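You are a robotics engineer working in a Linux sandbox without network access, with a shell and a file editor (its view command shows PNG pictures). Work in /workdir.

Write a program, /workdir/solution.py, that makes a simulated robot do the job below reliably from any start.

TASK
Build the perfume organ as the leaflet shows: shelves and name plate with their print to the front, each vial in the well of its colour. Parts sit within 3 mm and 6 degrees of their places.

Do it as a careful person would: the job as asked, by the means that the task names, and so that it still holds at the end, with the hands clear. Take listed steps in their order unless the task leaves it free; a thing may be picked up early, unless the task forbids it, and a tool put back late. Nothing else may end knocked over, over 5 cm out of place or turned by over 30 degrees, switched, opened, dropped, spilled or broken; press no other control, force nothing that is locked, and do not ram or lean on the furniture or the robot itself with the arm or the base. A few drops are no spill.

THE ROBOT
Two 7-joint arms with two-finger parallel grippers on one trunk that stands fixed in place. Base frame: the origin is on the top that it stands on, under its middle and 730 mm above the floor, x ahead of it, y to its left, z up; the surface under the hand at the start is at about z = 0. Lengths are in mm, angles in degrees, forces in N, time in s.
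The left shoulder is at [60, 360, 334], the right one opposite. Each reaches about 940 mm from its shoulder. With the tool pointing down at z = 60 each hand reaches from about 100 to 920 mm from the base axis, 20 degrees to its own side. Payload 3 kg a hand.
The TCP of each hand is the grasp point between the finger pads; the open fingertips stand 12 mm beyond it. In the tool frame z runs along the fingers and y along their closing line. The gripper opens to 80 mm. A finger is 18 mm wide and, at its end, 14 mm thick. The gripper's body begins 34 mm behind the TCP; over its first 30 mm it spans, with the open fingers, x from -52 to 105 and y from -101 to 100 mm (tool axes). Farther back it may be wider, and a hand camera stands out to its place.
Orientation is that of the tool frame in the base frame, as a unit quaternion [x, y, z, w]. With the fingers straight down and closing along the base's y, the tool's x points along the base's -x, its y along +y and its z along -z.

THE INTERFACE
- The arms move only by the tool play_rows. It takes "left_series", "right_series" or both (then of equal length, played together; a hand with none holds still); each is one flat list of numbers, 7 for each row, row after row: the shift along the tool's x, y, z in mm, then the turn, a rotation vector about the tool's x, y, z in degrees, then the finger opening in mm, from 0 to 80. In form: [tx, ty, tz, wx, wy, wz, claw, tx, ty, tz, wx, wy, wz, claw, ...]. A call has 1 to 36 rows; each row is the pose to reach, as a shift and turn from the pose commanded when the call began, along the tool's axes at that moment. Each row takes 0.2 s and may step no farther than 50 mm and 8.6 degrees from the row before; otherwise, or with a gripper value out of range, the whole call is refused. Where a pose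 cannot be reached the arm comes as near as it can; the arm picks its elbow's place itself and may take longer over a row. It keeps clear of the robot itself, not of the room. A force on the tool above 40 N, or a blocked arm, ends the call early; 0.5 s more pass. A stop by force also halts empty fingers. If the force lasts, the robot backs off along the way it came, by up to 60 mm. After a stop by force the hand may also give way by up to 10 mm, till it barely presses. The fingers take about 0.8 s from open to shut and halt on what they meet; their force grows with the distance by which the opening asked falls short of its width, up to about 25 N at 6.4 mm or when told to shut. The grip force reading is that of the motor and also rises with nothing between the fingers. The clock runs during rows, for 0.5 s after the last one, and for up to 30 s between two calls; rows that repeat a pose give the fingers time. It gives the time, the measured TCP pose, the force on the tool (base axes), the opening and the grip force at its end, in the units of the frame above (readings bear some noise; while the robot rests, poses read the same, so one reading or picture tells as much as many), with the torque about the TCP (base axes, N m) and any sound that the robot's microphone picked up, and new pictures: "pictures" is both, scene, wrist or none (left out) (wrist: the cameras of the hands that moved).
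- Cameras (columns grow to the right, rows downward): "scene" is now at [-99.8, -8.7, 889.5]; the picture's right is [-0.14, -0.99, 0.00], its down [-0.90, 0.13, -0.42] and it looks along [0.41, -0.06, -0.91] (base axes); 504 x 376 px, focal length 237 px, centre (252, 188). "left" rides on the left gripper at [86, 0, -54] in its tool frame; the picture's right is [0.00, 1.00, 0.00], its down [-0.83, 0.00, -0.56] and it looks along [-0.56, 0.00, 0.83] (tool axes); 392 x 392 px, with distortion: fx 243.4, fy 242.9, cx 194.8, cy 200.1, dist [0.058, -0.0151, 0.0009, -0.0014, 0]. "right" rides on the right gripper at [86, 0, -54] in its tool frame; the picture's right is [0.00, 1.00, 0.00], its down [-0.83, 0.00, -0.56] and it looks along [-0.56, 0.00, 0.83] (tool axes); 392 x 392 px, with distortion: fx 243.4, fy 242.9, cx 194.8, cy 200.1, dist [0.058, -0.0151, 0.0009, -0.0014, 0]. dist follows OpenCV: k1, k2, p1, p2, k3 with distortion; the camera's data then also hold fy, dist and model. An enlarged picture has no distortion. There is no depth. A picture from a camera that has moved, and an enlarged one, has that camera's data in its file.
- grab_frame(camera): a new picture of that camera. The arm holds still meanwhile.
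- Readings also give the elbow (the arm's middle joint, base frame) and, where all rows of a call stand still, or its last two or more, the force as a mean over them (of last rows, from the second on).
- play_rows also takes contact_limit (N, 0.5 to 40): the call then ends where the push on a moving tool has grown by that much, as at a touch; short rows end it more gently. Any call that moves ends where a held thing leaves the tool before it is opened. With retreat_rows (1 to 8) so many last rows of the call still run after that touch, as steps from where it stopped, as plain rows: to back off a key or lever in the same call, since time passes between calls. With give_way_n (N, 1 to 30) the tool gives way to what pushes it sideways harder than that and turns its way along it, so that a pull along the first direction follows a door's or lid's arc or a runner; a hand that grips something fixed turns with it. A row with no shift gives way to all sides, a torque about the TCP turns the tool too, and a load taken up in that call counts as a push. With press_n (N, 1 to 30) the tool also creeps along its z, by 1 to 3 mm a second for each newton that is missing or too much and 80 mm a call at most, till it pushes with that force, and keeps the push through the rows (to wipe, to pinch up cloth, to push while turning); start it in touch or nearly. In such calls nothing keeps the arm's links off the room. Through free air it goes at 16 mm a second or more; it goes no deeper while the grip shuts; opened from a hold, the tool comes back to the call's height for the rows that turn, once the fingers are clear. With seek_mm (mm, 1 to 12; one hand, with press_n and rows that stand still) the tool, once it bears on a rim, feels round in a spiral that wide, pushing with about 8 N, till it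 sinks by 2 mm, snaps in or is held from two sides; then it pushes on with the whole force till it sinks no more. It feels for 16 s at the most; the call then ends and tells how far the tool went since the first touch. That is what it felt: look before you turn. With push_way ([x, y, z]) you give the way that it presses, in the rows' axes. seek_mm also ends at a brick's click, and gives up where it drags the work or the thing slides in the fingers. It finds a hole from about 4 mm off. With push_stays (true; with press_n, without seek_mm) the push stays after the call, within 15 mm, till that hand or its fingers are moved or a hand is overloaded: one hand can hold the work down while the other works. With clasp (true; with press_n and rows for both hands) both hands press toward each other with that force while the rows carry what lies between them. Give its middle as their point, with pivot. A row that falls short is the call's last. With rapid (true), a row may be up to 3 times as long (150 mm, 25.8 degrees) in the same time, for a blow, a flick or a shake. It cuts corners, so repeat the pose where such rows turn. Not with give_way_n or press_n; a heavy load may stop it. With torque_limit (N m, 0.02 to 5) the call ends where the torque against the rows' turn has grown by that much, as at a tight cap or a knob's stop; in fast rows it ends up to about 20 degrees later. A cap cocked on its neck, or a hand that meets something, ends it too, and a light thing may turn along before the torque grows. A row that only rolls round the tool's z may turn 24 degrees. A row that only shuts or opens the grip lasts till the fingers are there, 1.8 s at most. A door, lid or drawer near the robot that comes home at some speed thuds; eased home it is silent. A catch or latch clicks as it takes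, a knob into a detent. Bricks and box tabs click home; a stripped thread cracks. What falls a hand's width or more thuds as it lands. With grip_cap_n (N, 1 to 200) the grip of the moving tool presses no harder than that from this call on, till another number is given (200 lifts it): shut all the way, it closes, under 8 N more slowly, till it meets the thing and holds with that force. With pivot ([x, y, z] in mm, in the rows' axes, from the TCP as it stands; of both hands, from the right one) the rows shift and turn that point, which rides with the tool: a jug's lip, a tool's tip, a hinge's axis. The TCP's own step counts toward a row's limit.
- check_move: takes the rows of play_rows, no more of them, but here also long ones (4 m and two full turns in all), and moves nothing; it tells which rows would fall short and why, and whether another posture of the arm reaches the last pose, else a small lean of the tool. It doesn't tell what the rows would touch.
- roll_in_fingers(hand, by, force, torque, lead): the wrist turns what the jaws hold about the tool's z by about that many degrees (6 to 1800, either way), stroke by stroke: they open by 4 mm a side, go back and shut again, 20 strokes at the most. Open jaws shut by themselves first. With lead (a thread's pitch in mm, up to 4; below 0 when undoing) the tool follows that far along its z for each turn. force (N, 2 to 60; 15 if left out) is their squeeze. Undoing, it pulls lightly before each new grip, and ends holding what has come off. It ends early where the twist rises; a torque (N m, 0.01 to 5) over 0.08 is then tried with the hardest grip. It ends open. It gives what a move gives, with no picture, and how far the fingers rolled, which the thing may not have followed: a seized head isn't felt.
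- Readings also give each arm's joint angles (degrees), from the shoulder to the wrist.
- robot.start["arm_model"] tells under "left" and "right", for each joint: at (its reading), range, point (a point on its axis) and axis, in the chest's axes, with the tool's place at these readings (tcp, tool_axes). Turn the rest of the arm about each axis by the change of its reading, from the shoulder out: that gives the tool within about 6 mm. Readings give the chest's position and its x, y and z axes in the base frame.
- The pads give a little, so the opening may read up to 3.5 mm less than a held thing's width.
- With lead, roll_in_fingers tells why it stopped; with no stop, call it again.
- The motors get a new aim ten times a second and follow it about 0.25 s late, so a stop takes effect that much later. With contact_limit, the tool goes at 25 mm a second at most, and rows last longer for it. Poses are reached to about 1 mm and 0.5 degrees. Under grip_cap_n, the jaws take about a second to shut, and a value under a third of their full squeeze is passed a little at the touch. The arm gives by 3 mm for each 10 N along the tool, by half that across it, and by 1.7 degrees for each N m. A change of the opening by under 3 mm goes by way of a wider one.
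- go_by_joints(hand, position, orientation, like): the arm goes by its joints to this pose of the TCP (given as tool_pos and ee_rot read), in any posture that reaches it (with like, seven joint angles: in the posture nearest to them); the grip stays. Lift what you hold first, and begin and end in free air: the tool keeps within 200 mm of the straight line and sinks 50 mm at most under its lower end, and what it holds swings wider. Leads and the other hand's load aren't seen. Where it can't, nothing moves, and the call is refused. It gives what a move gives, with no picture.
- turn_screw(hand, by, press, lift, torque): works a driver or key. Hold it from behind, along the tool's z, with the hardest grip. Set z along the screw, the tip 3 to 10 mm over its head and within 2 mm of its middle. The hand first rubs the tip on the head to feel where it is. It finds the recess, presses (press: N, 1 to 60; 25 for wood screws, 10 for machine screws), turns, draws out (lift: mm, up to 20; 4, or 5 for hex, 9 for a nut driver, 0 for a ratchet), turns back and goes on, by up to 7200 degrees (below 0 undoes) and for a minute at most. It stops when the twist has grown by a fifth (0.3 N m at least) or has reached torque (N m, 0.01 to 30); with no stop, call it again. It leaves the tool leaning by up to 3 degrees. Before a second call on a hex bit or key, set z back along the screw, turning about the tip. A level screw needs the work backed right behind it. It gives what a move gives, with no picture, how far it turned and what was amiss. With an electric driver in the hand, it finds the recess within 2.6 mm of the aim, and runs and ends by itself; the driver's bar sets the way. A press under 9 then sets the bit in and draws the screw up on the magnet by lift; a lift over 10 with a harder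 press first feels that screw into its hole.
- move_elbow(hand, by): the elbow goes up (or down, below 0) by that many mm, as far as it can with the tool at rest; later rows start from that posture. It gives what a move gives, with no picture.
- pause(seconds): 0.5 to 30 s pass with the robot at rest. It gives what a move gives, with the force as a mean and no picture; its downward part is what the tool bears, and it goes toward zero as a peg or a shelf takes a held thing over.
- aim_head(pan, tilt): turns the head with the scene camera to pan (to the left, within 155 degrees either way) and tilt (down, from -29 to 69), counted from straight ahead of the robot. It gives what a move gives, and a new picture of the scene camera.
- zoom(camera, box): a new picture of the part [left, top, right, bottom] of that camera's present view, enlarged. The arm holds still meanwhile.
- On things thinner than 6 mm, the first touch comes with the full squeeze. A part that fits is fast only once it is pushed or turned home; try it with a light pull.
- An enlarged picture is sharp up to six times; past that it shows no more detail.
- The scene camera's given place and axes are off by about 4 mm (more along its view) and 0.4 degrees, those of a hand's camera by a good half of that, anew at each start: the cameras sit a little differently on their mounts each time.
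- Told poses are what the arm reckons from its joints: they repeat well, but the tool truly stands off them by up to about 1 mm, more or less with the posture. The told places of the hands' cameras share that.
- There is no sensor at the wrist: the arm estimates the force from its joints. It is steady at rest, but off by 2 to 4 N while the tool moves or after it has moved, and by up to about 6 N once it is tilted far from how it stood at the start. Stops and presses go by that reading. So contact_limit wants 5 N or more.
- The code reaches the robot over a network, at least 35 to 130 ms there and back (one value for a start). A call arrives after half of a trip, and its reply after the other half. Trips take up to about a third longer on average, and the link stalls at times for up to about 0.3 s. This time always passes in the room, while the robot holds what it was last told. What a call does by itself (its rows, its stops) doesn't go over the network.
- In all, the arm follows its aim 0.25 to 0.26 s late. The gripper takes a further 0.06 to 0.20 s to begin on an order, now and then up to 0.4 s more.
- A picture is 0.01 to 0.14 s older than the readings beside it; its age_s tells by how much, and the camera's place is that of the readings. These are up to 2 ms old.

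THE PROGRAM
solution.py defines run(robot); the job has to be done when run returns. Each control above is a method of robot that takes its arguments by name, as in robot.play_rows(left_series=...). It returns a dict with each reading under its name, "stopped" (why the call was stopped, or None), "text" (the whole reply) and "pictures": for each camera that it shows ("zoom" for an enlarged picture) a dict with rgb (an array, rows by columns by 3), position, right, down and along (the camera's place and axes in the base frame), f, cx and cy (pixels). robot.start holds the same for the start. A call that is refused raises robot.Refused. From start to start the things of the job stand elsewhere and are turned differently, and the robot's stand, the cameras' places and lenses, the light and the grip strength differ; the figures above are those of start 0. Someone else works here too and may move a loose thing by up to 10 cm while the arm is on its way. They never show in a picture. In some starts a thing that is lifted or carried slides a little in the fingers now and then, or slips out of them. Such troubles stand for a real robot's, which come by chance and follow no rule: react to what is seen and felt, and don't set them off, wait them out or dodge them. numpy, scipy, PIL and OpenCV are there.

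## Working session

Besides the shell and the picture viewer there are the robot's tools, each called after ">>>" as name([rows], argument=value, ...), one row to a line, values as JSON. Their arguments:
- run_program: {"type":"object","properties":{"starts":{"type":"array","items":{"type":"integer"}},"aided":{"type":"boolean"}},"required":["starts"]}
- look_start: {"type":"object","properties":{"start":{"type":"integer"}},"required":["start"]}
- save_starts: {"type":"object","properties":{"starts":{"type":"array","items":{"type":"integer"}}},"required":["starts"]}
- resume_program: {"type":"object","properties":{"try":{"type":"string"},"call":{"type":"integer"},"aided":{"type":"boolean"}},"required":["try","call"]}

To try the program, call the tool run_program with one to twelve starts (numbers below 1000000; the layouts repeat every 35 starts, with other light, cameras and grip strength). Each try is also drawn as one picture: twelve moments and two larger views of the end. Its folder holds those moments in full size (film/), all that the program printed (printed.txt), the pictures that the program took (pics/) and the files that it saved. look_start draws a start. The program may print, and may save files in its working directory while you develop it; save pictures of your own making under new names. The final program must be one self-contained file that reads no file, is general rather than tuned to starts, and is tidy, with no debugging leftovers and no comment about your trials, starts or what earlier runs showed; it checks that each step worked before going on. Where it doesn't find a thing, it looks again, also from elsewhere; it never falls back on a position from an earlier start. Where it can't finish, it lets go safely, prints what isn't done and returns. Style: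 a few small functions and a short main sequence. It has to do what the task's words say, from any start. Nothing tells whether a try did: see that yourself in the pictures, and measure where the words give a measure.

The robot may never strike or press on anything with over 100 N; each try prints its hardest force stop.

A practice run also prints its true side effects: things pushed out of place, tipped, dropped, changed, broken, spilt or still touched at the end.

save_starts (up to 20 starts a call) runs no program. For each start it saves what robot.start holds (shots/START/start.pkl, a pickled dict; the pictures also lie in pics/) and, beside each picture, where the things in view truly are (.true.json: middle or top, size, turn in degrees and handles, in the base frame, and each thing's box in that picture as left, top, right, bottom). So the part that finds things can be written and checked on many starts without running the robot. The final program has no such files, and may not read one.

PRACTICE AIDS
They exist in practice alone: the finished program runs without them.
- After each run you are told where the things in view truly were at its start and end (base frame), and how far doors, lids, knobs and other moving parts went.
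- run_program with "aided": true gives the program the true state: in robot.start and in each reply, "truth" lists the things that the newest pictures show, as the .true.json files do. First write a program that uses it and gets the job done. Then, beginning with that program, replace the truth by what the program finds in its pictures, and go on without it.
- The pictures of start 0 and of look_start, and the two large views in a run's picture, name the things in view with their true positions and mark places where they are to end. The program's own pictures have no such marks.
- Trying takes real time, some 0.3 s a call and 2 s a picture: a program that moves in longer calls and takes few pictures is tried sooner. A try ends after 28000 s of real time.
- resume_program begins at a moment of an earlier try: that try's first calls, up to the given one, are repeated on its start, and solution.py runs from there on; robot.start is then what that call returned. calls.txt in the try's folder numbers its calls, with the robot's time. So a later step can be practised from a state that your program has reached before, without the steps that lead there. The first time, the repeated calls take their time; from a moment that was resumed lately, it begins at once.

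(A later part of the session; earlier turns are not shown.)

```bash
cd /workdir; cat dev/log.py dev/sum.sh dev/ed.py dev/build.py dev/syn.py dev/stress.py dev/many.sh dev/fake.py dev/sheet.py
```

```text
import pickle,time,builtins,traceback,os
np.set_printoptions(suppress=True,precision=2,linewidth=200)
LOG=open('log.txt','w'); CLOCK=[0,0]
T0=time.time()
def log(*a): builtins.print('%4.0f'%(time.time()-T0),'%4.0f #%d'%tuple(CLOCK),*a,file=LOG,flush=True)
def print(*a): log('PRINT',*a); builtins.print(*a)
def brief(p): return None if p is None else np.r_[p[:3,3],heading(p),np.degrees(np.arccos(np.clip(abs(p[2,2]),0,1)))].round(1)
def draw(view,items,solids,k=1.5):
    im=cv2.resize(np.clip(view.rgb,0,255).astype(np.uint8),None,fx=k,fy=k,interpolation=cv2.INTER_CUBIC)
    for shape,pose in items:
        s=Scan(shape,pose,view,[x for x in solids if x[1] is not pose],0)
        if len(s.at):
            o,c=s.nearest_edges()
            for p,oo,cc in zip(s.at,o,c):
                cv2.circle(im,tuple(np.rint((p*k-.5)*4).astype(int)),4 if k>1 else 2,(0,255,0) if abs(oo)<1.3 and cc>.3 else (255,0,0),-1,cv2.LINE_AA,2)
    return im
NF=[0,0]
def state(b): return {p.name:(p.pose,p.done,p.placed_with and (p.placed_with[0].name,p.placed_with[1].__dict__)) for p in b.parts}
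_refit=Lookout.refit
def refit(self,part,views,doubt,arm,guess=None):
    g=part.pose if guess is None else guess; r=_refit(self,part,views,doubt,arm,guess); NF[0]+=1
    solids=self.solids(part)+[(hand_shape(arm.gap),arm.pose)]
    if views:
        im=np.hstack([draw(v,[(part.shape,r[0])],solids) for v in views]); cv2.putText(im,'%d %s %.2f'%(NF[0],part.name,r[1]),(4,18),0,.6,(255,255,0),2)
        cv2.imwrite('fit%03d.jpg'%NF[0],im[...,::-1])
    pickle.dump(dict(name=part.name,guess=g,views=[dict(v.__dict__,rgb=v.rgb.astype(np.uint8)) for v in views],doubt=doubt,others=[(p.name,p.pose) for p in self.parts if p is not part and p.pose is not None],hand=(arm.gap,arm.pose),result=r),open('fit%03d.pkl'%NF[0],'wb'))
    log('  fit',NF[0],part.name,'%.2f'%r[1],'d',between(g,r[0]),'at',brief(r[0]))
    return r
Lookout.refit=refit
_Plan=Plan.__init__
PL=[]
def _pi(self,views): self.raw=[dict(v.__dict__,rgb=v.rgb.astype(np.uint8)) for v in views]; _Plan(self,views); PL.append(self)
Plan.__init__=_pi
_survey=Lookout.survey
def survey(self):
    before=state(self); NF[1]+=1; PL.clear(); log('survey',NF[1])
    try: _survey(self)
    finally:
        for k,plan in enumerate(PL):
            n='plan%d%s'%(NF[1],'_lr'[k].strip('_'))
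            pickle.dump(dict(views=plan.raw,before=before,after=state(self)),open(n+'.pkl','wb'))
            cv2.imwrite(n+'.jpg',draw(plan,self.solids(),self.solids(),1)[...,::-1])
        if PL:
            if len(PL)>1: log('  NOTE hand plans',len(PL)-1)
            for p in self.parts:
                if p.pose is None or before[p.name][0] is None or norm(between(p.pose,before[p.name][0]))>2 or p.done!=before[p.name][1]: log('  NOTE' if NF[1]>1 or p.pose is None else '  seen',p.name,brief(p.pose),p.done)
Lookout.survey=survey
class Spy:
    def __init__(s,r): s._r=r; s.start=r.start; s.Refused=r.Refused
    def __getattr__(s,n):
        f=getattr(s._r,n)
        def call(**k):
            d=f(**k); CLOCK[0]=d.get('clock',CLOCK[0]); CLOCK[1]+=1
            if n=='check_move' and 'every row' not in d['text']: log('  check:',d['text'][:200].replace('\n',' | '))
            if n in('play_rows','go_by_joints'):
                h=k.get('hand') or ('left' if 'left_series' in k else 'right')
                extra=[l for l in d['text'].split('\n') if not l.startswith(('left_','right_','chest','head','clock','left joints','right joints'))]
                s.last=('   ',h[0],len(k.get(h+'_series',[]))//7,{a:b for a,b in k.items() if 'series' not in a} or '',d[h+'_tool_pos'],'gap',d[h+'_finger_gap'],'F',d[h+'_ft_force'],' | '.join(extra).replace('the force on the tool changed by as much as was asked; the commanded pose now lies on the row\'s line, as far along as the tool got','touch').split('stops so far')[0][:330])
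            return d
        return call
for _n in('pick','put','install','route','set_down','clear_away'):
    def _w(f,n):
        def g(self,*a,**k):
            log(n,*[x.name for x in a if hasattr(x,'name')])
            if n=='install': pickle.dump(dict(parts=state(self),busy=self.busy and self.busy.name,arms=[(x.camera.correction,x.opening) for x in self.arms]),open('state%d.pkl'%CLOCK[1],'wb'))
            r=f(self,*a,**k)
            if n=='route': log('  ->',r[0].name,between(np.eye(4),r[1].pose@turn(x=180)),'' if r[2] is None else ('NOTE spot',brief(r[2])))
            if n=='install': log('  sits',between(a[0].seat,a[0].pose))
            return r
        return g
    if hasattr(Bench,_n): setattr(Bench,_n,_w(getattr(Bench,_n),_n))
_play=Arm.play
def play(self,poses,*a,**k):
    r=_play(self,poses,*a,**k); log(*self.robot.last,'err',(self.pose-poses[-1])[:3,3].round(1)); return r
Arm.play=play
_run=run
def run(robot):
    try: _run(Spy(robot))
    except Exception: log('TROUBLE',traceback.format_exc()); raise
# short summary of a run's log
grep -v "END" /workdir/runs/$1/log.txt | awk '/install|TROUBLE|survey|NOTE/ {print} /fit [0-9]+/ {for(i=1;i<=NF;i++) if($i=="d"&&$(i-1)<0.6) print} /stopped|thud|click/ && !/touch/ {print} /contact_limit.: 5/ {n++; if(n==4) print "   pecks", $0} /put /{n=0}' | cut -c1-${2:-170}
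def sub(f,a,b):
    f='/workdir/'+f; s=open(f).read(); assert s.count(a)==1,(f,a,s.count(a)); open(f,'w').write(s.replace(a,b))
def between_marks(f,a,b,new):
    f='/workdir/'+f; s=open(f).read(); i=s.index(a); j=s.index(b,i) if b else len(s); open(f,'w').write(s[:i]+new+s[j:])
A,B,C,D,E,F,G=('src/'+n+'.py' for n in('a_geometry','b_kit','c_fit','d_search','e_arm','f_parts','g_bench'))
import sys,glob
s=''.join(open(f).read() for f in sorted(glob.glob('/workdir/src/*.py')))
for f in sys.argv[1:]: s+='\n\n'+open('/workdir/dev/'+f).read()
open('/workdir/solution.py','w').write(s)
compile(s,'solution.py','exec'); print(len(s.split('\n')),'lines')
from fake import *
import json,fake
def layout(s):
    t=json.load(open(glob.glob(f'/workdir/shots/{s}/**/*scene*.true.json',recursive=True)[0])); return t if isinstance(t,list) else t.get('things',t)
class Geo:
    def __init__(s,trays): s.trays=trays
    def bare(s,p,z=0):
        if z:
            ok=np.zeros(len(p),bool)
            for sh,po in s.trays[:1]: ok|=sh.distance(carry(inv(po),p*[1,1,0]+[0,0,6]))<-3
            for sh,po in s.trays[2:]: ok&=sh.distance(carry(inv(po),p*[1,1,0]+[0,0,15]))>3
            return (ok&(p[:,0]<470)&~((abs(p[:,1])>420)&(p[:,0]<330))).mean()>.99
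        ok=(p[:,0]>40)&(p[:,0]<np.where(abs(p[:,1])<260,535,640))&(abs(p[:,1])<470)&~((abs(p[:,1])>420)&(p[:,0]<330))
        for sh,po in s.trays: ok&=sh.distance(carry(inv(po),p*[1,1,0]+[0,0,1]))>3
        return ok.mean()>.96
def reaches(arm,poses):
    o=arm.shoulder*[1,-1,1]
    for p in poses:
        w,l=carry(p,np.array([WRIST,LENS]))
        if norm((w-o)[:2])<222 or norm((l-o)[:2])<170: return False
    return True
Arm.reaches=reaches
def look_down(b): b.call_up(None); b.plan=Geo(b.plan.trays[:2]+[q.solid for q in b.parts if q is b.base or 'shelf' in q.name])
Lookout.look_down=look_down
def make(seed):
    r=np.random.default_rng(seed)
    while 1:
        L,R=layout(r.integers(20)),layout(r.integers(20)); P={}
        for t in L:
            if 'shelf' in t['name']: P[NAMES[t['name'].split()[0]]+' shelf']=true_pose(t)
            if 'plate' in t['name']: P['name plate']=true_pose(t)
        sides=[true_pose(t) for t in R if 'side' in t['name']]
        for t in R:
            if 'vial' in t['name']: P[t['name'].split()[0]+' vial']=true_pose(t)
        if len(sides)<2 or len(P)<13: continue
        P['left side'],P['right side']=sides
        trays=[(Shape([(-128,128,-138,138,0,12)]),level(P['name plate'])@shift(y=-107,z=-4)),(Shape([(-128,128,-128,128,0,12)]),level(P['white vial'])@shift(45,0,-9))]
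        P['base']=shift(r.uniform(200,430),r.uniform(-45,30))@turn(z=90*r.integers(4)+r.uniform(-22,22))
        sol=trays+[(KIT[n].shape,p) for n,p in P.items() if n!='base']+FIXTURES
        if clearance(KIT['base'].shape,P['base'],sol)>10: return P,trays
def syn(seed,upto,base=None):
    P,trays=make(seed); b=fake.b=Bench(Fake(start)); fake.out=[]
    for a in b.arms: b.travel(a,a.rest)
    for p in b.parts: p.pose=P[p.name]
    if base: b.base.pose[0,3]=base
    b.by={p.name:p for p in b.parts}
    for p in b.parts[1:]:
        if p.name==upto: break
        p.pose=p.seat; p.done=True
    b.plan=Geo(trays+[p.solid for p in b.parts if p is b.base or 'shelf' in p.name]); return b,b.by[upto]
def why(b,p,pose):
    others=b.solids(p)+FIXTURES+[TABLE]
    for i,g in enumerate(p.grips):
        tool=g.upon(pose); gap=clearance(hand_shape(g.opening),tool,others,8)
        print(' %d g%.0f'%(i,gap),*([] if gap<1.5 else ['%s e%.0f c%.0f'%(a.name[0],a.chain.ease_at(tool),max([280, 230] - norm((carry(tool, np.array([WRIST, LENS])) - a.shoulder * [1, -1, 1])[:, :2]))) for a in b.arms]),end=';')
    print()
from fake import *
import json,fake
def layout(s):
    t=json.load(open(glob.glob(f'/workdir/shots/{s}/**/*scene*.true.json',recursive=True)[0])); return t if isinstance(t,list) else t.get('things',t)
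class Geo:
    def __init__(s,trays): s.trays=trays
    def bare(s,p,z=0):
        if z:
            ok=np.zeros(len(p),bool)
            for sh,po in s.trays[:1]: ok|=sh.distance(carry(inv(po),p*[1,1,0]+[0,0,6]))<-3
            for sh,po in s.trays[2:]: ok&=sh.distance(carry(inv(po),p*[1,1,0]+[0,0,15]))>3
            return (ok&(p[:,0]<470)&~((abs(p[:,1])>420)&(p[:,0]<330))).mean()>.99
        ok=(p[:,0]>40)&(p[:,0]<np.where(abs(p[:,1])<260,535,640))&(abs(p[:,1])<470)&~((abs(p[:,1])>420)&(p[:,0]<330))
        for sh,po in s.trays: ok&=sh.distance(carry(inv(po),p*[1,1,0]+[0,0,1]))>3
        return ok.mean()>.96
def reaches(arm,poses):
    o=arm.shoulder*[1,-1,1]
    for p in poses:
        w,l=carry(p,np.array([WRIST,LENS]))
        if norm((w-o)[:2])<222 or norm((l-o)[:2])<170: return False
    return True
Arm.reaches=reaches
def look_down(b): b.call_up(None); b.plan=Geo(b.plan.trays[:2]+[q.solid for q in b.parts if q is b.base or 'shelf' in q.name])
Lookout.look_down=look_down
def make(seed):
    r=np.random.default_rng(seed)
    while 1:
        L,R=layout(r.integers(20)),layout(r.integers(20)); P={}
        for t in L:
            if 'shelf' in t['name']: P[NAMES[t['name'].split()[0]]+' shelf']=true_pose(t)
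            if 'plate' in t['name']: P['name plate']=true_pose(t)
        sides=[true_pose(t) for t in R if 'side' in t['name']]
        for t in R:
            if 'vial' in t['name']: P[t['name'].split()[0]+' vial']=true_pose(t)
        if len(sides)<2 or len(P)<13: continue
        P['left side'],P['right side']=sides
        trays=[(Shape([(-128,128,-138,138,0,12)]),level(P['name plate'])@shift(y=-107,z=-4)),(Shape([(-128,128,-128,128,0,12)]),level(P['white vial'])@shift(45,0,-9))]
        P['base']=shift(r.uniform(200,430),r.uniform(-45,30))@turn(z=90*r.integers(4)+r.uniform(-22,22))
        sol=trays+[(KIT[n].shape,p) for n,p in P.items() if n!='base']+FIXTURES
        if clearance(KIT['base'].shape,P['base'],sol)>10: return P,trays
for seed in range(int(sys.argv[1]),int(sys.argv[2])):
    P,trays=make(seed); b=fake.b=Bench(Fake(start)); out=fake.out=[]
    for a in b.arms: b.travel(a,a.rest)
    for p in b.parts: p.pose=P[p.name]
    b.plan=Geo(trays+[(KIT[n].shape,p) for n,p in P.items() if n=='base' or 'shelf' in n]); pose=b.base.pose; b.survey=b.look_down; b.inspect=lambda arm,part,tool,g:part.pose
    b.make_room(); T=time.time()
    if out: out[:]=['push to %.0f'%b.base.pose[0,3]]; b.plan=Geo(trays+[p.solid for p in b.parts if p is b.base or 'shelf' in p.name])
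    for p in b.parts[1:]:
        fails=0
        for k in range(4):
            t=time.time()
            try:
                arm,g,spot=b.route(p)
                if spot is not None or time.time()-t>8: out.append(f'{p.name} {arm.name[0]}{p.grips.index(g)} {spot is not None and brief(spot)[[0,1,3]]} {time.time()-t:.0f}s')
                b.travel(arm,g.upon(p.pose)@shift(z=-45)); follow(arm,[g.upon(p.pose),shift(z=30)@g.upon(p.pose)]); arm.load=Load(p,g)
                b.travel(arm,shift(z=70)@(p.goal if spot is None else spot)@g.pose); arm.load=None
            except Trouble as e:
                for a in b.arms: a.load=None
                if not fails:
                    fails=1; out.append('retry'); b.plan=Geo(trays+[q.solid for q in b.parts if q is b.base or 'shelf' in q.name]); before=b.base.pose; b.make_room(); after=b.base.pose; b.base.pose=before; b.move_organ(after); continue
                out.append(f'!!! {p.name} {brief(p.pose)[[0,1,3]]}: {e} {time.time()-t:.0f}s')
                for a in b.arms: a.load=None
                break
            if spot is None: break
            p.pose=spot
        p.pose=p.seat; p.done=True
    print(seed,brief(pose)[[0,1,3]].round(),'%.0fs'%(time.time()-T),'; '.join(out),flush=True)
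for s in "$@"; do echo $s; done | xargs -P2 -I{} sh -c 'timeout 280 python3 stress.py {} $(({}+1)) 2>&1 | tail -3'
from lib import *
class Fake:
    def __init__(s,start): s.start=start
    def check_move(s,**k): return dict(text='every row is in reach')
    def aim_head(s,**k): return s.start
start=pickle.load(open('/workdir/shots/0/start.pkl','rb'))
def follow(arm,way,**k):
    for p in way: arm.joints,_=arm.chain.solve(p,arm.joints,6)
    arm.aim=arm.pose=way[-1]
Arm.follow=follow
def play(arm,poses,opening=None,**k):
    if 'contact_limit' in k and k['contact_limit']==25: b.base.pose=shift(*(poses[-1]-arm.aim)[:3,3]*.95)@b.base.pose; out.append(f'push')
    if poses: follow(arm,poses)
Arm.play=play
import os
def bench(s):
    global b
    b=Bench(Fake(start))
    for a in b.arms: b.travel(a,a.rest)
    V=[View(p) for p in pickle.load(open(f'/workdir/runs/010_start{s}/S.pkl','rb'))['survey']]; b.plan=Plan(V)
    for p,q in zip(b.parts,pickle.load(open(f'/workdir/dev/cache_{s}.pkl','rb'))): p.pose=q
    return b
def from_run(run,k,which='after'):
    global b
    b=Bench(Fake(start))
    for a in b.arms: b.travel(a,a.rest)
    d=pickle.load(open(f'/workdir/runs/{run}/plan{k}.pkl','rb')); b.plan=Plan([asview(v) for v in d['views']])
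    for p in b.parts: p.pose,p.done,_=d[which][p.name]
    b.by={p.name:p for p in b.parts}
    return b
def verbose():
    _w=Room.way_to
    def w(self,arm,goal,load=None,lead=(),tail=()):
        t=time.time(); r=_w(self,arm,goal,load,lead,tail); start=[arm.aim,*lead][-1]
        print(' ok' if r else ' fail',arm.name,load and load.part.grips.index(load.grip),brief(start)[:4],brief(goal)[:4],'%.1fs'%(time.time()-t),r and (len(r),round(arm.chain.ease_along(r,arm.joints))))
        if r is None:
            for h in (0,100,200):
                a,bb=(shift(z=max(0,h+min(start[2,3],goal[2,3])-q[2,3]))@q for q in (start,goal))
                for laps in (0,-1,1):
                    c=arm.chain.arc(a,bb,laps); e=[round(arm.chain.ease_along(x,arm.joints)) for x in ([*lead,*straight(start,a),*c],[*lead,*straight(start,a),*c,*straight(bb,goal),*tail])]
                    if e[0]>0: print('   ',h,laps,e,self.is_clear(arm,a,load,[]),''.join(str(int(self.is_clear(arm,q,load,FIXTURES))) for q in c))
        return r
    Room.way_to=w
def options(b,p):
    here=b.rate(p,p.pose); home=b.rate(p,p.goal)
    print('here',[(a.name[0],p.grips.index(g),round(v)) for (a,g),v in here.items()]); print('home',[(a.name[0],p.grips.index(g),round(v)) for (a,g),v in home.items()])
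import sys,cv2,numpy as np
r=sys.argv[1]; ims=[cv2.imread(f'/workdir/runs/{r}/fit{int(k):03d}.jpg') for k in sys.argv[2:]]
P=[]
for im in ims:
    w=588 if im.shape[0]==588 else 756
    P+=[im[:,i:i+w] for i in range(0,im.shape[1],w)]
P=[cv2.resize(p,None,fx=500/max(p.shape),fy=500/max(p.shape),interpolation=cv2.INTER_AREA) for p in P]
c=3 if len(P)>4 else 2
M=np.zeros((-(-len(P)//c)*500,c*500,3),np.uint8)
for k,p in enumerate(P): M[k//c*500:k//c*500+p.shape[0],k%c*500:k%c*500+p.shape[1]]=p
cv2.imwrite('/workdir/dev/m.png',M)
```

```bash
cd /workdir; python3 dev/build.py log.py
```

```text
1321 lines
```

>>> run_program(starts=[6,10])

```text
start 6: the program crashed; ended at 1017 s after 738 calls; force stops 2, the hardest at 40 N; side effects: none; picture: runs/024_start6/film.png
truly, at the start (base frame, mm): organ base middle [211.0, 8.0, 8.0], turned -82.0 degrees; stepped side middle [355.0, -333.0, 52.0], turned -88.0 degrees; stepped side middle [357.0, -379.0, 52.0], turned -88.0 degrees; green organ shelf middle [328.0, 299.0, 20.0], turned -81.0 degrees; black essence vial middle [423.0, -227.0, 43.0], turned -88.0 degrees; red essence vial middle [277.0, -178.0, 43.0], turned -88.0 degrees; blue essence vial middle [353.0, -285.0, 43.0], turned -88.0 degrees; pink organ shelf middle [390.0, 348.0, 20.0], turned -86.0 degrees; pink essence vial middle [421.0, -172.0, 43.0], turned -88.0 degrees; purple essence vial middle [281.0, -288.0, 43.0], turned -88.0 degrees; white essence vial middle [351.0, -230.0, 43.0], turned -88.0 degrees; cream organ shelf middle [259.0, 288.0, 20.0], turned -81.0 degrees; yellow essence vial middle [349.0, -175.0, 43.0], turned -88.0 degrees; orange essence vial middle [425.0, -282.0, 43.0], turned -88.0 degrees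; green essence vial middle [279.0, -233.0, 43.0], turned -88.0 degrees; name plate middle [467.0, 321.0, 21.0], turned -81.0 degrees
truly, at the end (base frame, mm): organ base middle [325.0, 12.0, 8.0], turned -83.0 degrees; stepped side middle [329.0, 108.0, 54.0], turned -83.0 degrees; green organ shelf middle [298.0, 9.0, 40.0], turned -82.0 degrees; blue essence vial middle [305.0, -47.0, 72.0], turned -82.0 degrees; pink organ shelf middle [341.0, 15.0, 68.0], turned -83.0 degrees; cream organ shelf middle [384.0, 20.0, 96.0], turned -83.0 degrees; name plate middle [151.0, 3.0, 17.0], turned -90.0 degrees; shelf board middle [360.0, 304.0, 6.0], turned -81.0 degrees; essence board middle [353.0, -275.0, 7.0], turned -88.0 degrees
the cream shelf has slipped
the rose shelf has slipped
the teal shelf does not go in
the name plate lies badly in the hand
the right arm finds no way
the right arm finds no way
the right arm finds no way
the right arm finds no way
Traceback (most recent call last):
  File "solution.py", line 1319, in run
    try: _run(Spy(robot))
         ~~~~^^^^^^^^^^^^
  File "solution.py", line 1238, in run
    bench.clear_away()
    ~~~~~~~~~~~~~~~~^^
  File "solution.py", line 1307, in g
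    r=f(self,*a,**k)
  File "solution.py", line 1224, in clear_away
    self.call_up(None)
    ~~~~~~~~~~~~^^^^^^
  File "solution.py", line 883, in call_up
    self.travel(self.busy, self.busy.rest)
    ~~~~~~~~~~~^^^^^^^^^^^^^^^^^^^^^^^^^^^
  File "solution.py", line 878, in travel
    raise Trouble(f"the {arm.name} arm finds no way")
<run_path>.Trouble: the right arm finds no way

start 10: the program ran to its end; ended at 763 s after 633 calls; force stops 0; side effects: none; picture: runs/024_start10/film.png
truly, at the start (base frame, mm): organ base middle [388.0, 6.0, 8.0], turned -83.0 degrees; stepped side middle [368.0, -369.0, 52.0], turned -88.0 degrees; stepped side middle [370.0, -415.0, 52.0], turned -88.0 degrees; green organ shelf middle [333.0, 299.0, 20.0], turned -100.0 degrees; black essence vial middle [436.0, -264.0, 43.0], turned -88.0 degrees; red essence vial middle [291.0, -214.0, 43.0], turned -88.0 degrees; blue essence vial middle [366.0, -321.0, 43.0], turned -88.0 degrees; pink organ shelf middle [430.0, 318.0, 20.0], turned 81.0 degrees; pink essence vial middle [434.0, -209.0, 43.0], turned -88.0 degrees; purple essence vial middle [294.0, -324.0, 43.0], turned -88.0 degrees; white essence vial middle [364.0, -266.0, 43.0], turned -88.0 degrees; cream organ shelf middle [209.0, 373.0, 17.0], turned 118.0 degrees; yellow essence vial middle [363.0, -211.0, 43.0], turned -88.0 degrees; orange essence vial middle [438.0, -319.0, 43.0], turned -88.0 degrees; green essence vial middle [293.0, -269.0, 43.0], turned -88.0 degrees; name plate middle [471.0, 275.0, 21.0], turned -100.0 degrees
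truly, at the end (base frame, mm): organ base middle [388.0, 7.0, 8.0], turned -83.0 degrees; stepped side middle [416.0, -86.0, 54.0], turned -83.0 degrees; green organ shelf middle [361.0, 3.0, 40.0], turned -83.0 degrees; black essence vial middle [354.0, 58.0, 72.0], turned -83.0 degrees; red essence vial middle [361.0, 3.0, 72.0], turned -83.0 degrees; blue essence vial middle [368.0, -53.0, 72.0], turned -83.0 degrees; pink organ shelf middle [404.0, 8.0, 68.0], turned -83.0 degrees; pink essence vial middle [398.0, 64.0, 100.0], turned -83.0 degrees; purple essence vial middle [404.0, 7.0, 100.0], turned -83.0 degrees; white essence vial middle [412.0, -47.0, 100.0], turned -82.0 degrees; cream organ shelf middle [448.0, 14.0, 96.0], turned 97.0 degrees; yellow essence vial middle [442.0, 69.0, 128.0], turned -82.0 degrees; orange essence vial middle [449.0, 14.0, 128.0], turned -83.0 degrees; green essence vial middle [456.0, -42.0, 128.0], turned -82.0 degrees; name plate middle [270.0, -55.0, 17.0], turned 90.0 degrees; label roll middle [-30.0, 820.0, 195.0], turned 90.0 degrees
the left arm finds no way
the left arm finds no way
the name plate lies badly in the hand
the left arm finds no way
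the left arm finds no way
the left arm finds no way
the left arm finds no way
not done: ['name plate']
```

```bash
cd /workdir; ls runs | tail -4; sh dev/sum.sh 024_start6 200 | tail -70
```

```text
022_start6
023_start10
024_start10
024_start6
  18   14 #11 survey 1
  98   64 #29 survey 2
 143   74 #36   NOTE base [258.9  13.5   1.2 -81.9   0. ] True
 189  126 #50 survey 3
 233  135 #57   NOTE base [330.7  17.8   1.7 -82.1   0. ] True
 233  135 #57 install left side
 338  220 #99 install right side
 396  258 #136 install cream shelf
 421  277 #154 survey 4
 459  287 #161   NOTE cream shelf [263.3 294.5   7.8 -79.7   1.9] False
 459  287 #161 install cream shelf
 532  356 #197 install rose shelf
 556  377 #216 survey 5
 596  389 #223   NOTE rose shelf [397.6 354.4   7.4 -85.7   1.5] False
 596  389 #223 install rose shelf
 653  446 #247   fit 46 left side 0.00 d [-0. -0.  0.  0. -0. -0.] at [328.5 108.9   7.2 -82.1   0.4]
 673  460 #259 install teal shelf
 707  482 #282   fit 59 left side 0.00 d [0. 0. 0. 0. 0. 0.] at [328.9 108.6   6.7 -82.    0.3]
   pecks  731  497 #291     r 11 {'contact_limit': 5} [302.8, -18.0, 68.6] gap 26.7 F [1.6, 1.3, 0.8]  err [-0.6 -0.   4.8]
 763  518 #304 survey 6
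 791  522 #310   NOTE teal shelf [ 460.4 -340.8  207.1 -136.6    0.5] False
 791  522 #310 install teal shelf
 823  549 #317   fit 67 left side 0.00 d [ 0.  0.  0.  0. -0.  0.] at [328.5 108.6   6.6 -82.2   0.2]
 846  562 #329 install yellow vial
 906  610 #367 install orange vial
 953  644 #402 install green vial
1001  680 #438 install pink vial
1046  712 #473 install purple vial
1092  745 #508 install white vial
1142  781 #544 install black vial
1191  815 #579 install red vial
1238  847 #614 install blue vial
1292  879 #649 install name plate
1323  886 #658   -> left [-66.   0.  36.  -0. -34.  -0.] ('NOTE spot', array([ 470., -250.,   12.,  -90.,    0.]))
1423  959 #705 survey 7
1473  964 #711   NOTE name plate [ 382.8 -401.9  199.6 -150.    12.3] False
1473  964 #711 install name plate
1512  964 #716   -> right [-67.49  -0.11  34.1   -0.06 -31.04  -0.44] ('NOTE spot', array([150.,   0.,   0., -90.,   0.]))
1533 1011 #726 survey 8
1536 1011 #729 survey 9
1539 1011 #732 survey 10
1545 1011 #738 TROUBLE Traceback (most recent call last):
```

View /workdir/runs/024_start10/film.png

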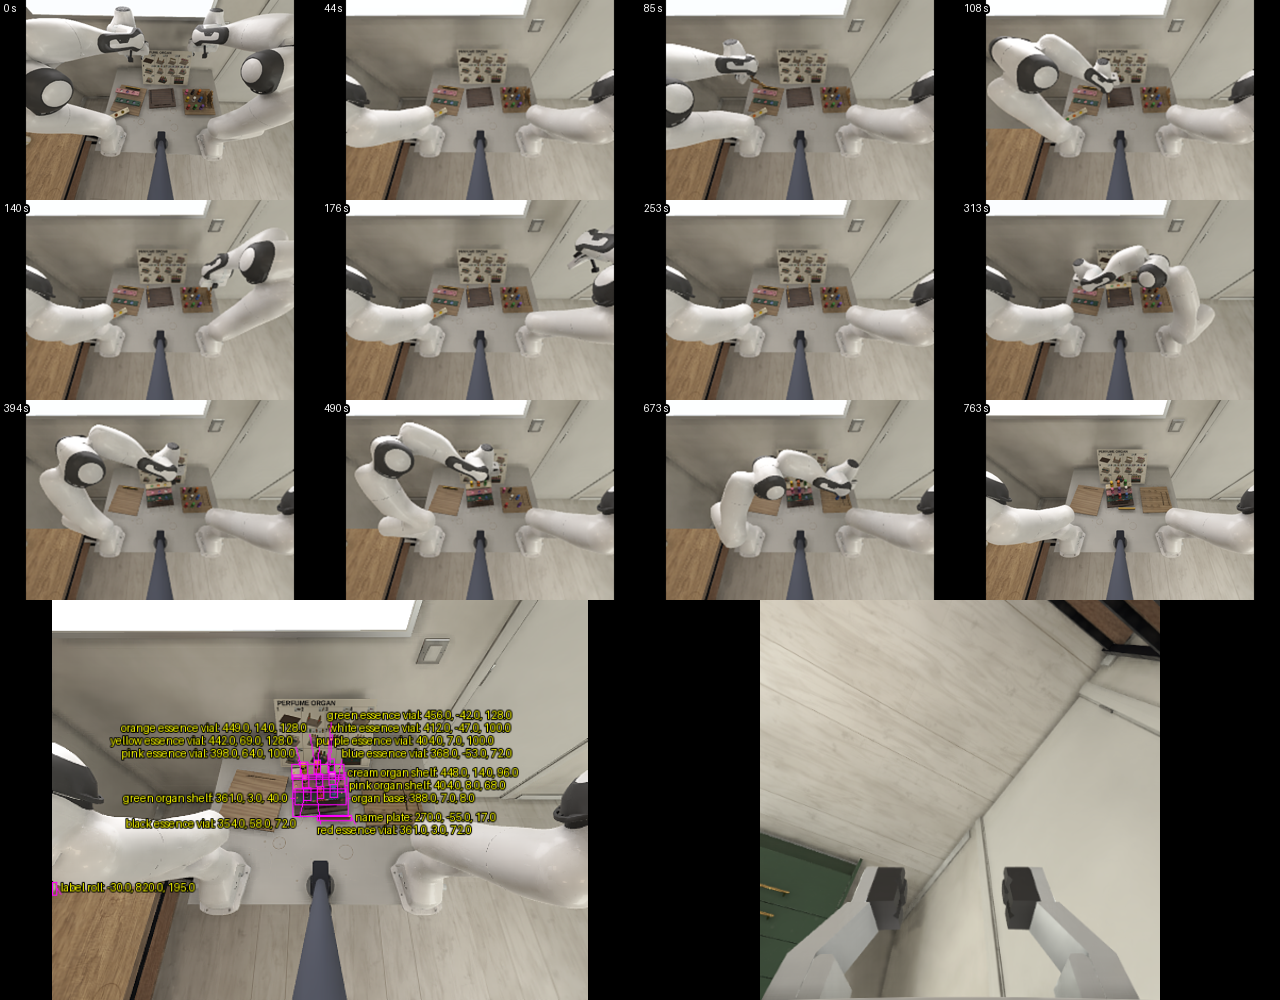

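```bash
cd /workdir; sh dev/sum.sh 024_start10 200 | tail -70; grep -n "cream shelf" runs/024_start10/log.txt | cut -c1-200
```

```text
  17   14 #11 survey 1
  52   14 #15 install left side
 103   69 #34 survey 2
 107   70 #35 survey 3
 129   78 #41   NOTE left side [425.1 330.4 154.1 -22.4   0. ] False
 129   78 #41 install left side
 179  110 #64 install right side
 265  163 #105 install cream shelf
 348  209 #131   -> left [-85.   0.  18.  -0. -40.   0.] ('NOTE spot', array([190., -50.,   0., -90.,   0.]))
 430  235 #158   -> right [-85.     0.    18.   -31.26  -0.   177.27] ('NOTE spot', array([230.,  50.,   0.,  90.,   0.]))
 471  289 #185   fit 25 left side 0.56 d [-0.53  0.18  0.71 -0.06  0.04 -0.07] at [394.1 103.2   5.5 -83.2   0.3]
 496  304 #200 install rose shelf
 535  330 #224   fit 43 right side 0.00 d [ 0.  0.  0.  0. -0. -0.] at [415.6 -85.4   6.1 -83.3   0.2]
 553  343 #236 install teal shelf
 583  363 #259   fit 55 left side 0.00 d [ 0.  0.  0. -0.  0.  0.] at [393.8 102.7   6.1 -82.9   0.4]
 603  377 #271 install yellow vial
 662  423 #309 install orange vial
 714  457 #344 install green vial
 766  493 #380 install pink vial
 817  530 #416 install purple vial
 867  565 #452 install white vial
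 917  600 #488 install black vial
 965  634 #523 install red vial
1009  666 #558 install blue vial
1054  698 #593 install name plate
1092  724 #618 survey 4
1097  726 #619 survey 5
1101  729 #620 survey 6
1105  731 #621 survey 7
9:  52   14 #15   seen cream shelf [206.3 372.1   8.1 120.9   5. ] False
101: 265  163 #105 install cream shelf
102: 265  163 #105 route cream shelf
109: 359  220 #137   fit 17 cream shelf 0.98 d [-2.19 -3.96  0.09 -0.8   5.2  -1.96] at [210.8 372.2   8.5 118.5   6.9]
110: 359  220 #137   fit 18 cream shelf 0.99 d [ 2.18  3.89  0.05  0.5  -5.18 -1.98] at [210.7 372.2   8.5 -61.5   6.7]
111: 359  220 #137 route cream shelf
117: 443  271 #165   fit 19 cream shelf 0.98 d [-0.07 -0.67  0.1   0.65 -0.29 -0.19] at [211.4 372.5   8.7 118.3   6.2]
118: 443  271 #165   fit 20 cream shelf 0.99 d [ 0.07  0.65  0.1  -0.83  0.28 -0.21] at [211.4 372.5   8.7 -61.7   6.1]
119: 443  271 #165 route cream shelf
123: 450  275 #173   fit 21 cream shelf 0.95 d [-0.25 -0.42 -0.37 -0.39 -0.12  0.04] at [210.9 372.5   8.3 -61.7   5.9]
124: 451  275 #173   fit 22 cream shelf 0.93 d [ 0.3   0.38 -0.35 -0.02  0.12  0.06] at [210.9 372.5   8.3 118.4   6.2]
125: 452  275 #175 pick right cream shelf
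127: 454  278 #178   fit 23 cream shelf 1.00 d [-0.5   0.3   0.57  0.12  0.21  0.01] at [210.9 373.1   8.8 -61.6   5.8]
137: 473  289 #186   fit 27 cream shelf 0.78 d [-0.19  0.04  0.31  0.37 -0.08  0.64] at [449.2  15.  158.3 -82.7   0.5]
142: 478  291 #189   fit 31 cream shelf 0.80 d [ 0.18 -0.02 -0.05  0.47 -0.03  0.01] at [450.2  15.  114.9 -83.1   0.8]
150: 495  304 #200   fit 32 cream shelf 0.98 d [-0.3   0.03  0.33 -0.11  0.24  0.1 ] at [449.4  14.5  87.7 -83.1   0.3]
151: 496  304 #200   fit 33 cream shelf 0.98 d [ -0.3    0.03 -13.66  -0.11   0.24   0.1 ] at [449.4  14.5  87.8 -83.1   0.3]
239: 638  409 #294   fit 62 cream shelf 0.87 d [ 0.35  0.58  0.26  0.01 -0.06  0.33] at [448.8  14.4  88.3 -82.8   0.1]
242: 642  411 #297   fit 64 cream shelf 0.77 d [-0.   -0.44 -0.19  0.03 -0.02 -0.01] at [448.3  14.4  88.1 -82.8   0. ]
269: 692  443 #329   fit 70 cream shelf 0.88 d [0.06 0.46 0.1  0.06 0.02 0.07] at [448.8  14.4  88.2 -82.7   0.1]
272: 697  445 #332   fit 72 cream shelf 0.87 d [-0.14 -0.27  0.08  0.04  0.04 -0.03] at [448.5  14.5  88.3 -82.8   0.1]
299: 741  479 #365   fit 78 cream shelf 0.92 d [ 1.46 -0.05 -0.28 -0.01  0.02 -0.13] at [448.6  13.   88.  -82.9   0. ]
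302: 746  481 #368   fit 80 cream shelf 0.88 d [-0.18  0.02  0.28 -0.02 -0.02 -0.  ] at [448.6  13.2  88.3 -82.9   0. ]
```

```bash
cd /workdir; awk '/install name plate/{f=1} f' runs/024_start6/log.txt | cut -c1-250 | head -90
```

```text
1292  879 #649 install name plate
1292  879 #649 route name plate
1304  886 #651     l 30  [219.0, 800.0, 420.0] gap 34.0 F [2.4, 1.3, -0.7]  err [-1.  0.  0.]
1323  886 #658   -> left [-66.   0.  36.  -0. -34.  -0.] ('NOTE spot', array([ 470., -250.,   12.,  -90.,    0.]))
1329  898 #660     l 15  [496.4, 400.8, 123.2] gap 15.9 F [0.2, 1.1, 0.3]  err [ 0.8  1.4 -1.4]
1332  900 #663     l 3  [427.0, 388.6, 125.0] gap 15.9 F [1.4, 1.7, 0.7]  err [ 0.5  0.2 -0.1]
1334  900 #664   fit 144 name plate 0.97 d [ 4.66 -5.43 -1.71  0.37  0.51  0.36] at [466.6 323.    2.6 -80.6   0.2]
1336  900 #666 pick left name plate
1338  902 #668     l 3  [452.1, 412.6, 76.2] gap 15.9 F [0.7, 0.8, 0.5]  err [ 0.3 -0.1  0. ]
1339  902 #669   fit 145 name plate 1.00 d [0.99 0.32 0.02 0.03 0.05 0.01] at [467.  322.1   2.6 -80.6   0.2]
1342  904 #670     l 5  [454.9, 394.5, 50.9] gap 15.9 F [0.9, -0.3, 0.6]  err [-0.1 -0.3  0.4]
1344  906 #671     l 7 {'contact_limit': 7} [456.6, 387.0, 38.8] gap 15.9 F [1.2, 2.5, 0.8]  err [ 0.3 -0.1 -0. ]
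1346  907 #672     l 2  [456.6, 387.0, 38.8] gap 5.1 F [1.1, 2.4, 0.6]  err [ 0.2 -0.  -0. ]
1350  909 #673     l 7  [456.0, 387.4, 68.6] gap 5.1 F [1.6, 1.4, -0.1]  err [-0.5  0.4 -0.2]
1350  909 #673 set_down left
1362  916 #675     l 26  [470.0, -184.4, 118.9] gap 5.1 F [1.4, 1.0, 1.9]  err [-0.3 -0.3  0.9]
1363  916 #676   fit 146 name plate 0.96 d [ 0.38  0.62  2.09 -0.17 -1.97  0.35] at [ 469.9 -250.6   85.2  -89.8    1.9]
1366  918 #677     l 6  [469.6, -184.5, 69.1] gap 5.1 F [0.9, 1.6, 1.1]  err [-0.4  0.5  1. ]
1372  921 #678     l 15 {'contact_limit': 5} [470.2, -185.3, 49.0] gap 5.1 F [0.4, 2.0, 1.1]  err [ 0.2 -0.3  6.9]
1374  922 #679     l 2  [469.7, -184.6, 48.4] gap 16.2 F [0.8, 2.0, -0.6]  err [-0.5  0.7 -0.6]
1376  924 #680     l 6  [469.9, -169.3, 74.4] gap 16.2 F [1.0, 0.3, 0.5]  err [ 0.2 -0.2  0.2]
1376  924 #680 route name plate
1382  932 #682     l 36  [223.6, 799.2, 424.7] gap 16.2 F [2.8, 0.8, -1.1]  err [ 3.6 -0.8  4.7]
1389  932 #685   -> right [-66.   0.  36.  -0. -34.  -0.] 
1395  942 #687     r 28  [503.3, -183.0, 133.7] gap 15.7 F [1.3, 1.6, 1.3]  err [-1.9  1.3 -0.3]
1398  943 #690     r 3  [435.6, -185.5, 133.8] gap 15.7 F [1.9, 1.6, 0.0]  err [ 0.4 -1.1  0.1]
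1399  943 #691   fit 147 name plate 0.98 d [-1.11 -1.76  0.65 -0.37  0.27 -0.1 ] at [ 468.7 -249.5   14.   -90.     0.2]
1400  943 #693 pick right name plate
1402  945 #695     r 3  [469.4, -158.1, 86.7] gap 15.7 F [1.0, 0.4, 0.6]  err [ 0.5  0.  -0.3]
1403  945 #696   fit 148 name plate 1.00 d [ 0.62  0.01  0.1   0.03  0.02 -0.03] at [ 468.7 -250.1   14.1  -90.     0.2]
1404  947 #697     r 5  [468.9, -176.0, 61.8] gap 15.7 F [1.3, 0.5, 1.2]  err [0.  0.2 0.3]
1406  949 #698     r 7 {'contact_limit': 7} [468.9, -184.3, 50.1] gap 15.7 F [0.7, 2.4, -0.4]  err [ 0.1 -0.3  0.2]
1408  950 #699     r 2  [469.0, -184.3, 50.2] gap 5.1 F [1.0, 2.1, 0.0]  err [ 0.1 -0.1  0.2]
1411  952 #700     r 7  [468.6, -184.3, 80.4] gap 5.1 F [0.9, 1.2, 0.0]  err [-0.3 -0.1  0.3]
1411  952 #700 put right
1419  958 #702     r 21  [238.6, 67.0, 118.1] gap 5.1 F [1.4, -0.9, 0.3]  err [-0.7 -0.1  0.2]
1420  958 #703   fit 149 base 0.87 d [-2.31 -2.18 -0.83  0.06  0.07 -0.08] at [324.   14.4  -0.4 -82.5   0.1]
1421  958 #704   fit 150 name plate 1.00 d [ 3.51  0.43  5.89 -0.11 -3.13  0.17] at [253.4  -0.1  87.9 -82.6  12. ]
1421  958 #704 PRINT the name plate lies badly in the hand
1423  959 #705     r 2  [238.7, 67.0, 118.3] gap 5.1 F [1.4, -1.4, 0.2]  err [-0.2 -0.   0.3]
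1423  959 #705 survey 7
1431  964 #707     r 22  [439.1, -361.2, 229.5] gap 5.1 F [2.2, 1.9, -1.0]  err [-0.9 -1.2 -0.5]
1473  964 #711   NOTE name plate [ 382.8 -401.9  199.6 -150.    12.3] False
1473  964 #711 install name plate
1473  964 #711 route name plate
1512  964 #716   -> right [-67.49  -0.11  34.1   -0.06 -31.04  -0.44] ('NOTE spot', array([150.,   0.,   0., -90.,   0.]))
1512  964 #716 set_down right
1518 1004 #718     r 21  [151.1, 69.2, 105.8] gap 5.1 F [0.1, 0.5, 1.1]  err [1.2 1.7 1.7]
1520 1004 #719   fit 151 name plate 0.95 d [ 1.43 -0.21  2.6   0.12  2.14  0.05] at [149.9   0.8  73.7 -90.1   2.4]
1522 1006 #720     r 6  [150.5, 70.3, 48.9] gap 5.1 F [1.4, 0.9, 1.2]  err [ 0.3  0.3 -0. ]
1524 1008 #721     r 14 {'contact_limit': 5} [150.5, 69.6, 38.8] gap 5.1 F [0.6, 1.0, 1.2]  err [ 0.3 -0.4 15.9]
1526 1010 #722     r 2  [150.5, 69.6, 38.7] gap 15.9 F [0.7, 0.8, 1.3]  err [ 0.   0.  -0.1]
1527 1011 #723     r 6  [150.2, 86.0, 63.7] gap 15.9 F [0.5, 0.2, 0.4]  err [-0.4  0.  -0.2]
1527 1011 #723 route name plate
1530 1011 #724   check: right hand would fall short: row 1, 2, 3 (row 1: the arm would meet the other arm; short by 11.0 mm and 0.0 degrees; another posture of the arm reaches the last pose)
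1531 1011 #725   check: right hand would fall short: row 1, 2, 3 (row 1: the arm would meet the other arm; short by 11.0 mm and 0.0 degrees; another posture of the arm reaches the last pose)
1533 1011 #726   check: right hand would fall short: row 1, 2, 3, 4 (row 1: the arm would meet the other arm; short by 11.0 mm and 0.0 degrees; another posture of the arm reaches the last pose)
1533 1011 #726 PRINT the right arm finds no way
1533 1011 #726 survey 8
1534 1011 #727   check: right hand would fall short: row 1, 2, 3 (row 1: the arm would meet the other arm; short by 11.0 mm and 0.0 degrees; another posture of the arm reaches the last pose)
1535 1011 #728   check: right hand would fall short: row 1, 2, 3 (row 1: the arm would meet the other arm; short by 11.0 mm and 0.0 degrees; another posture of the arm reaches the last pose)
1536 1011 #729   check: right hand would fall short: row 1, 2, 3, 4 (row 1: the arm would meet the other arm; short by 11.0 mm and 0.0 degrees; another posture of the arm reaches the last pose)
1536 1011 #729 PRINT the right arm finds no way
1536 1011 #729 survey 9
1537 1011 #730   check: right hand would fall short: row 1, 2, 3 (row 1: the arm would meet the other arm; short by 11.0 mm and 0.0 degrees; another posture of the arm reaches the last pose)
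1538 1011 #731   check: right hand would fall short: row 1, 2, 3 (row 1: the arm would meet the other arm; short by 11.0 mm and 0.0 degrees; another posture of the arm reaches the last pose)
1539 1011 #732   check: right hand would fall short: row 1, 2, 3, 4 (row 1: the arm would meet the other arm; short by 11.0 mm and 0.0 degrees; another posture of the arm reaches the last pose)
1539 1011 #732 PRINT the right arm finds no way
1539 1011 #732 survey 10
1540 1011 #733   check: right hand would fall short: row 1, 2, 3 (row 1: the arm would meet the other arm; short by 11.0 mm and 0.0 degrees; another posture of the arm reaches the last pose)
1541 1011 #734   check: right hand would fall short: row 1, 2, 3 (row 1: the arm would meet the other arm; short by 11.0 mm and 0.0 degrees; another posture of the arm reaches the last pose)
1542 1011 #735   check: right hand would fall short: row 1, 2, 3, 4 (row 1: the arm would meet the other arm; short by 11.0 mm and 0.0 degrees; another posture of the arm reaches the last pose)
1542 1011 #735 PRINT the right arm finds no way
1542 1011 #735 clear_away
1543 1011 #736   check: right hand would fall short: row 1, 2, 3 (row 1: the arm would meet the other arm; short by 11.0 mm and 0.0 degrees; another posture of the arm reaches the last pose)
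1544 1011 #737   check: right hand would fall short: row 1, 2, 3 (row 1: the arm would meet the other arm; short by 11.0 mm and 0.0 degrees; another posture of the arm reaches the last pose)
1545 1011 #738   check: right hand would fall short: row 1, 2, 3, 4 (row 1: the arm would meet the other arm; short by 11.0 mm and 0.0 degrees; another posture of the arm reaches the last pose)
1545 1011 #738 TROUBLE Traceback (most recent call last):
  File "solution.py", line 1319, in run
    try: _run(Spy(robot))
         ~~~~^^^^^^^^^^^^
  File "solution.py", line 1238, in run
    bench.clear_away()
    ~~~~~~~~~~~~~~~~^^
  File "solution.py", line 1307, in g
    r=f(self,*a,**k)
  File "solution.py", line 1224, in clear_away
    self.call_up(None)
    ~~~~~~~~~~~~^^^^^^
  File "solution.py", line 883, in call_up
```

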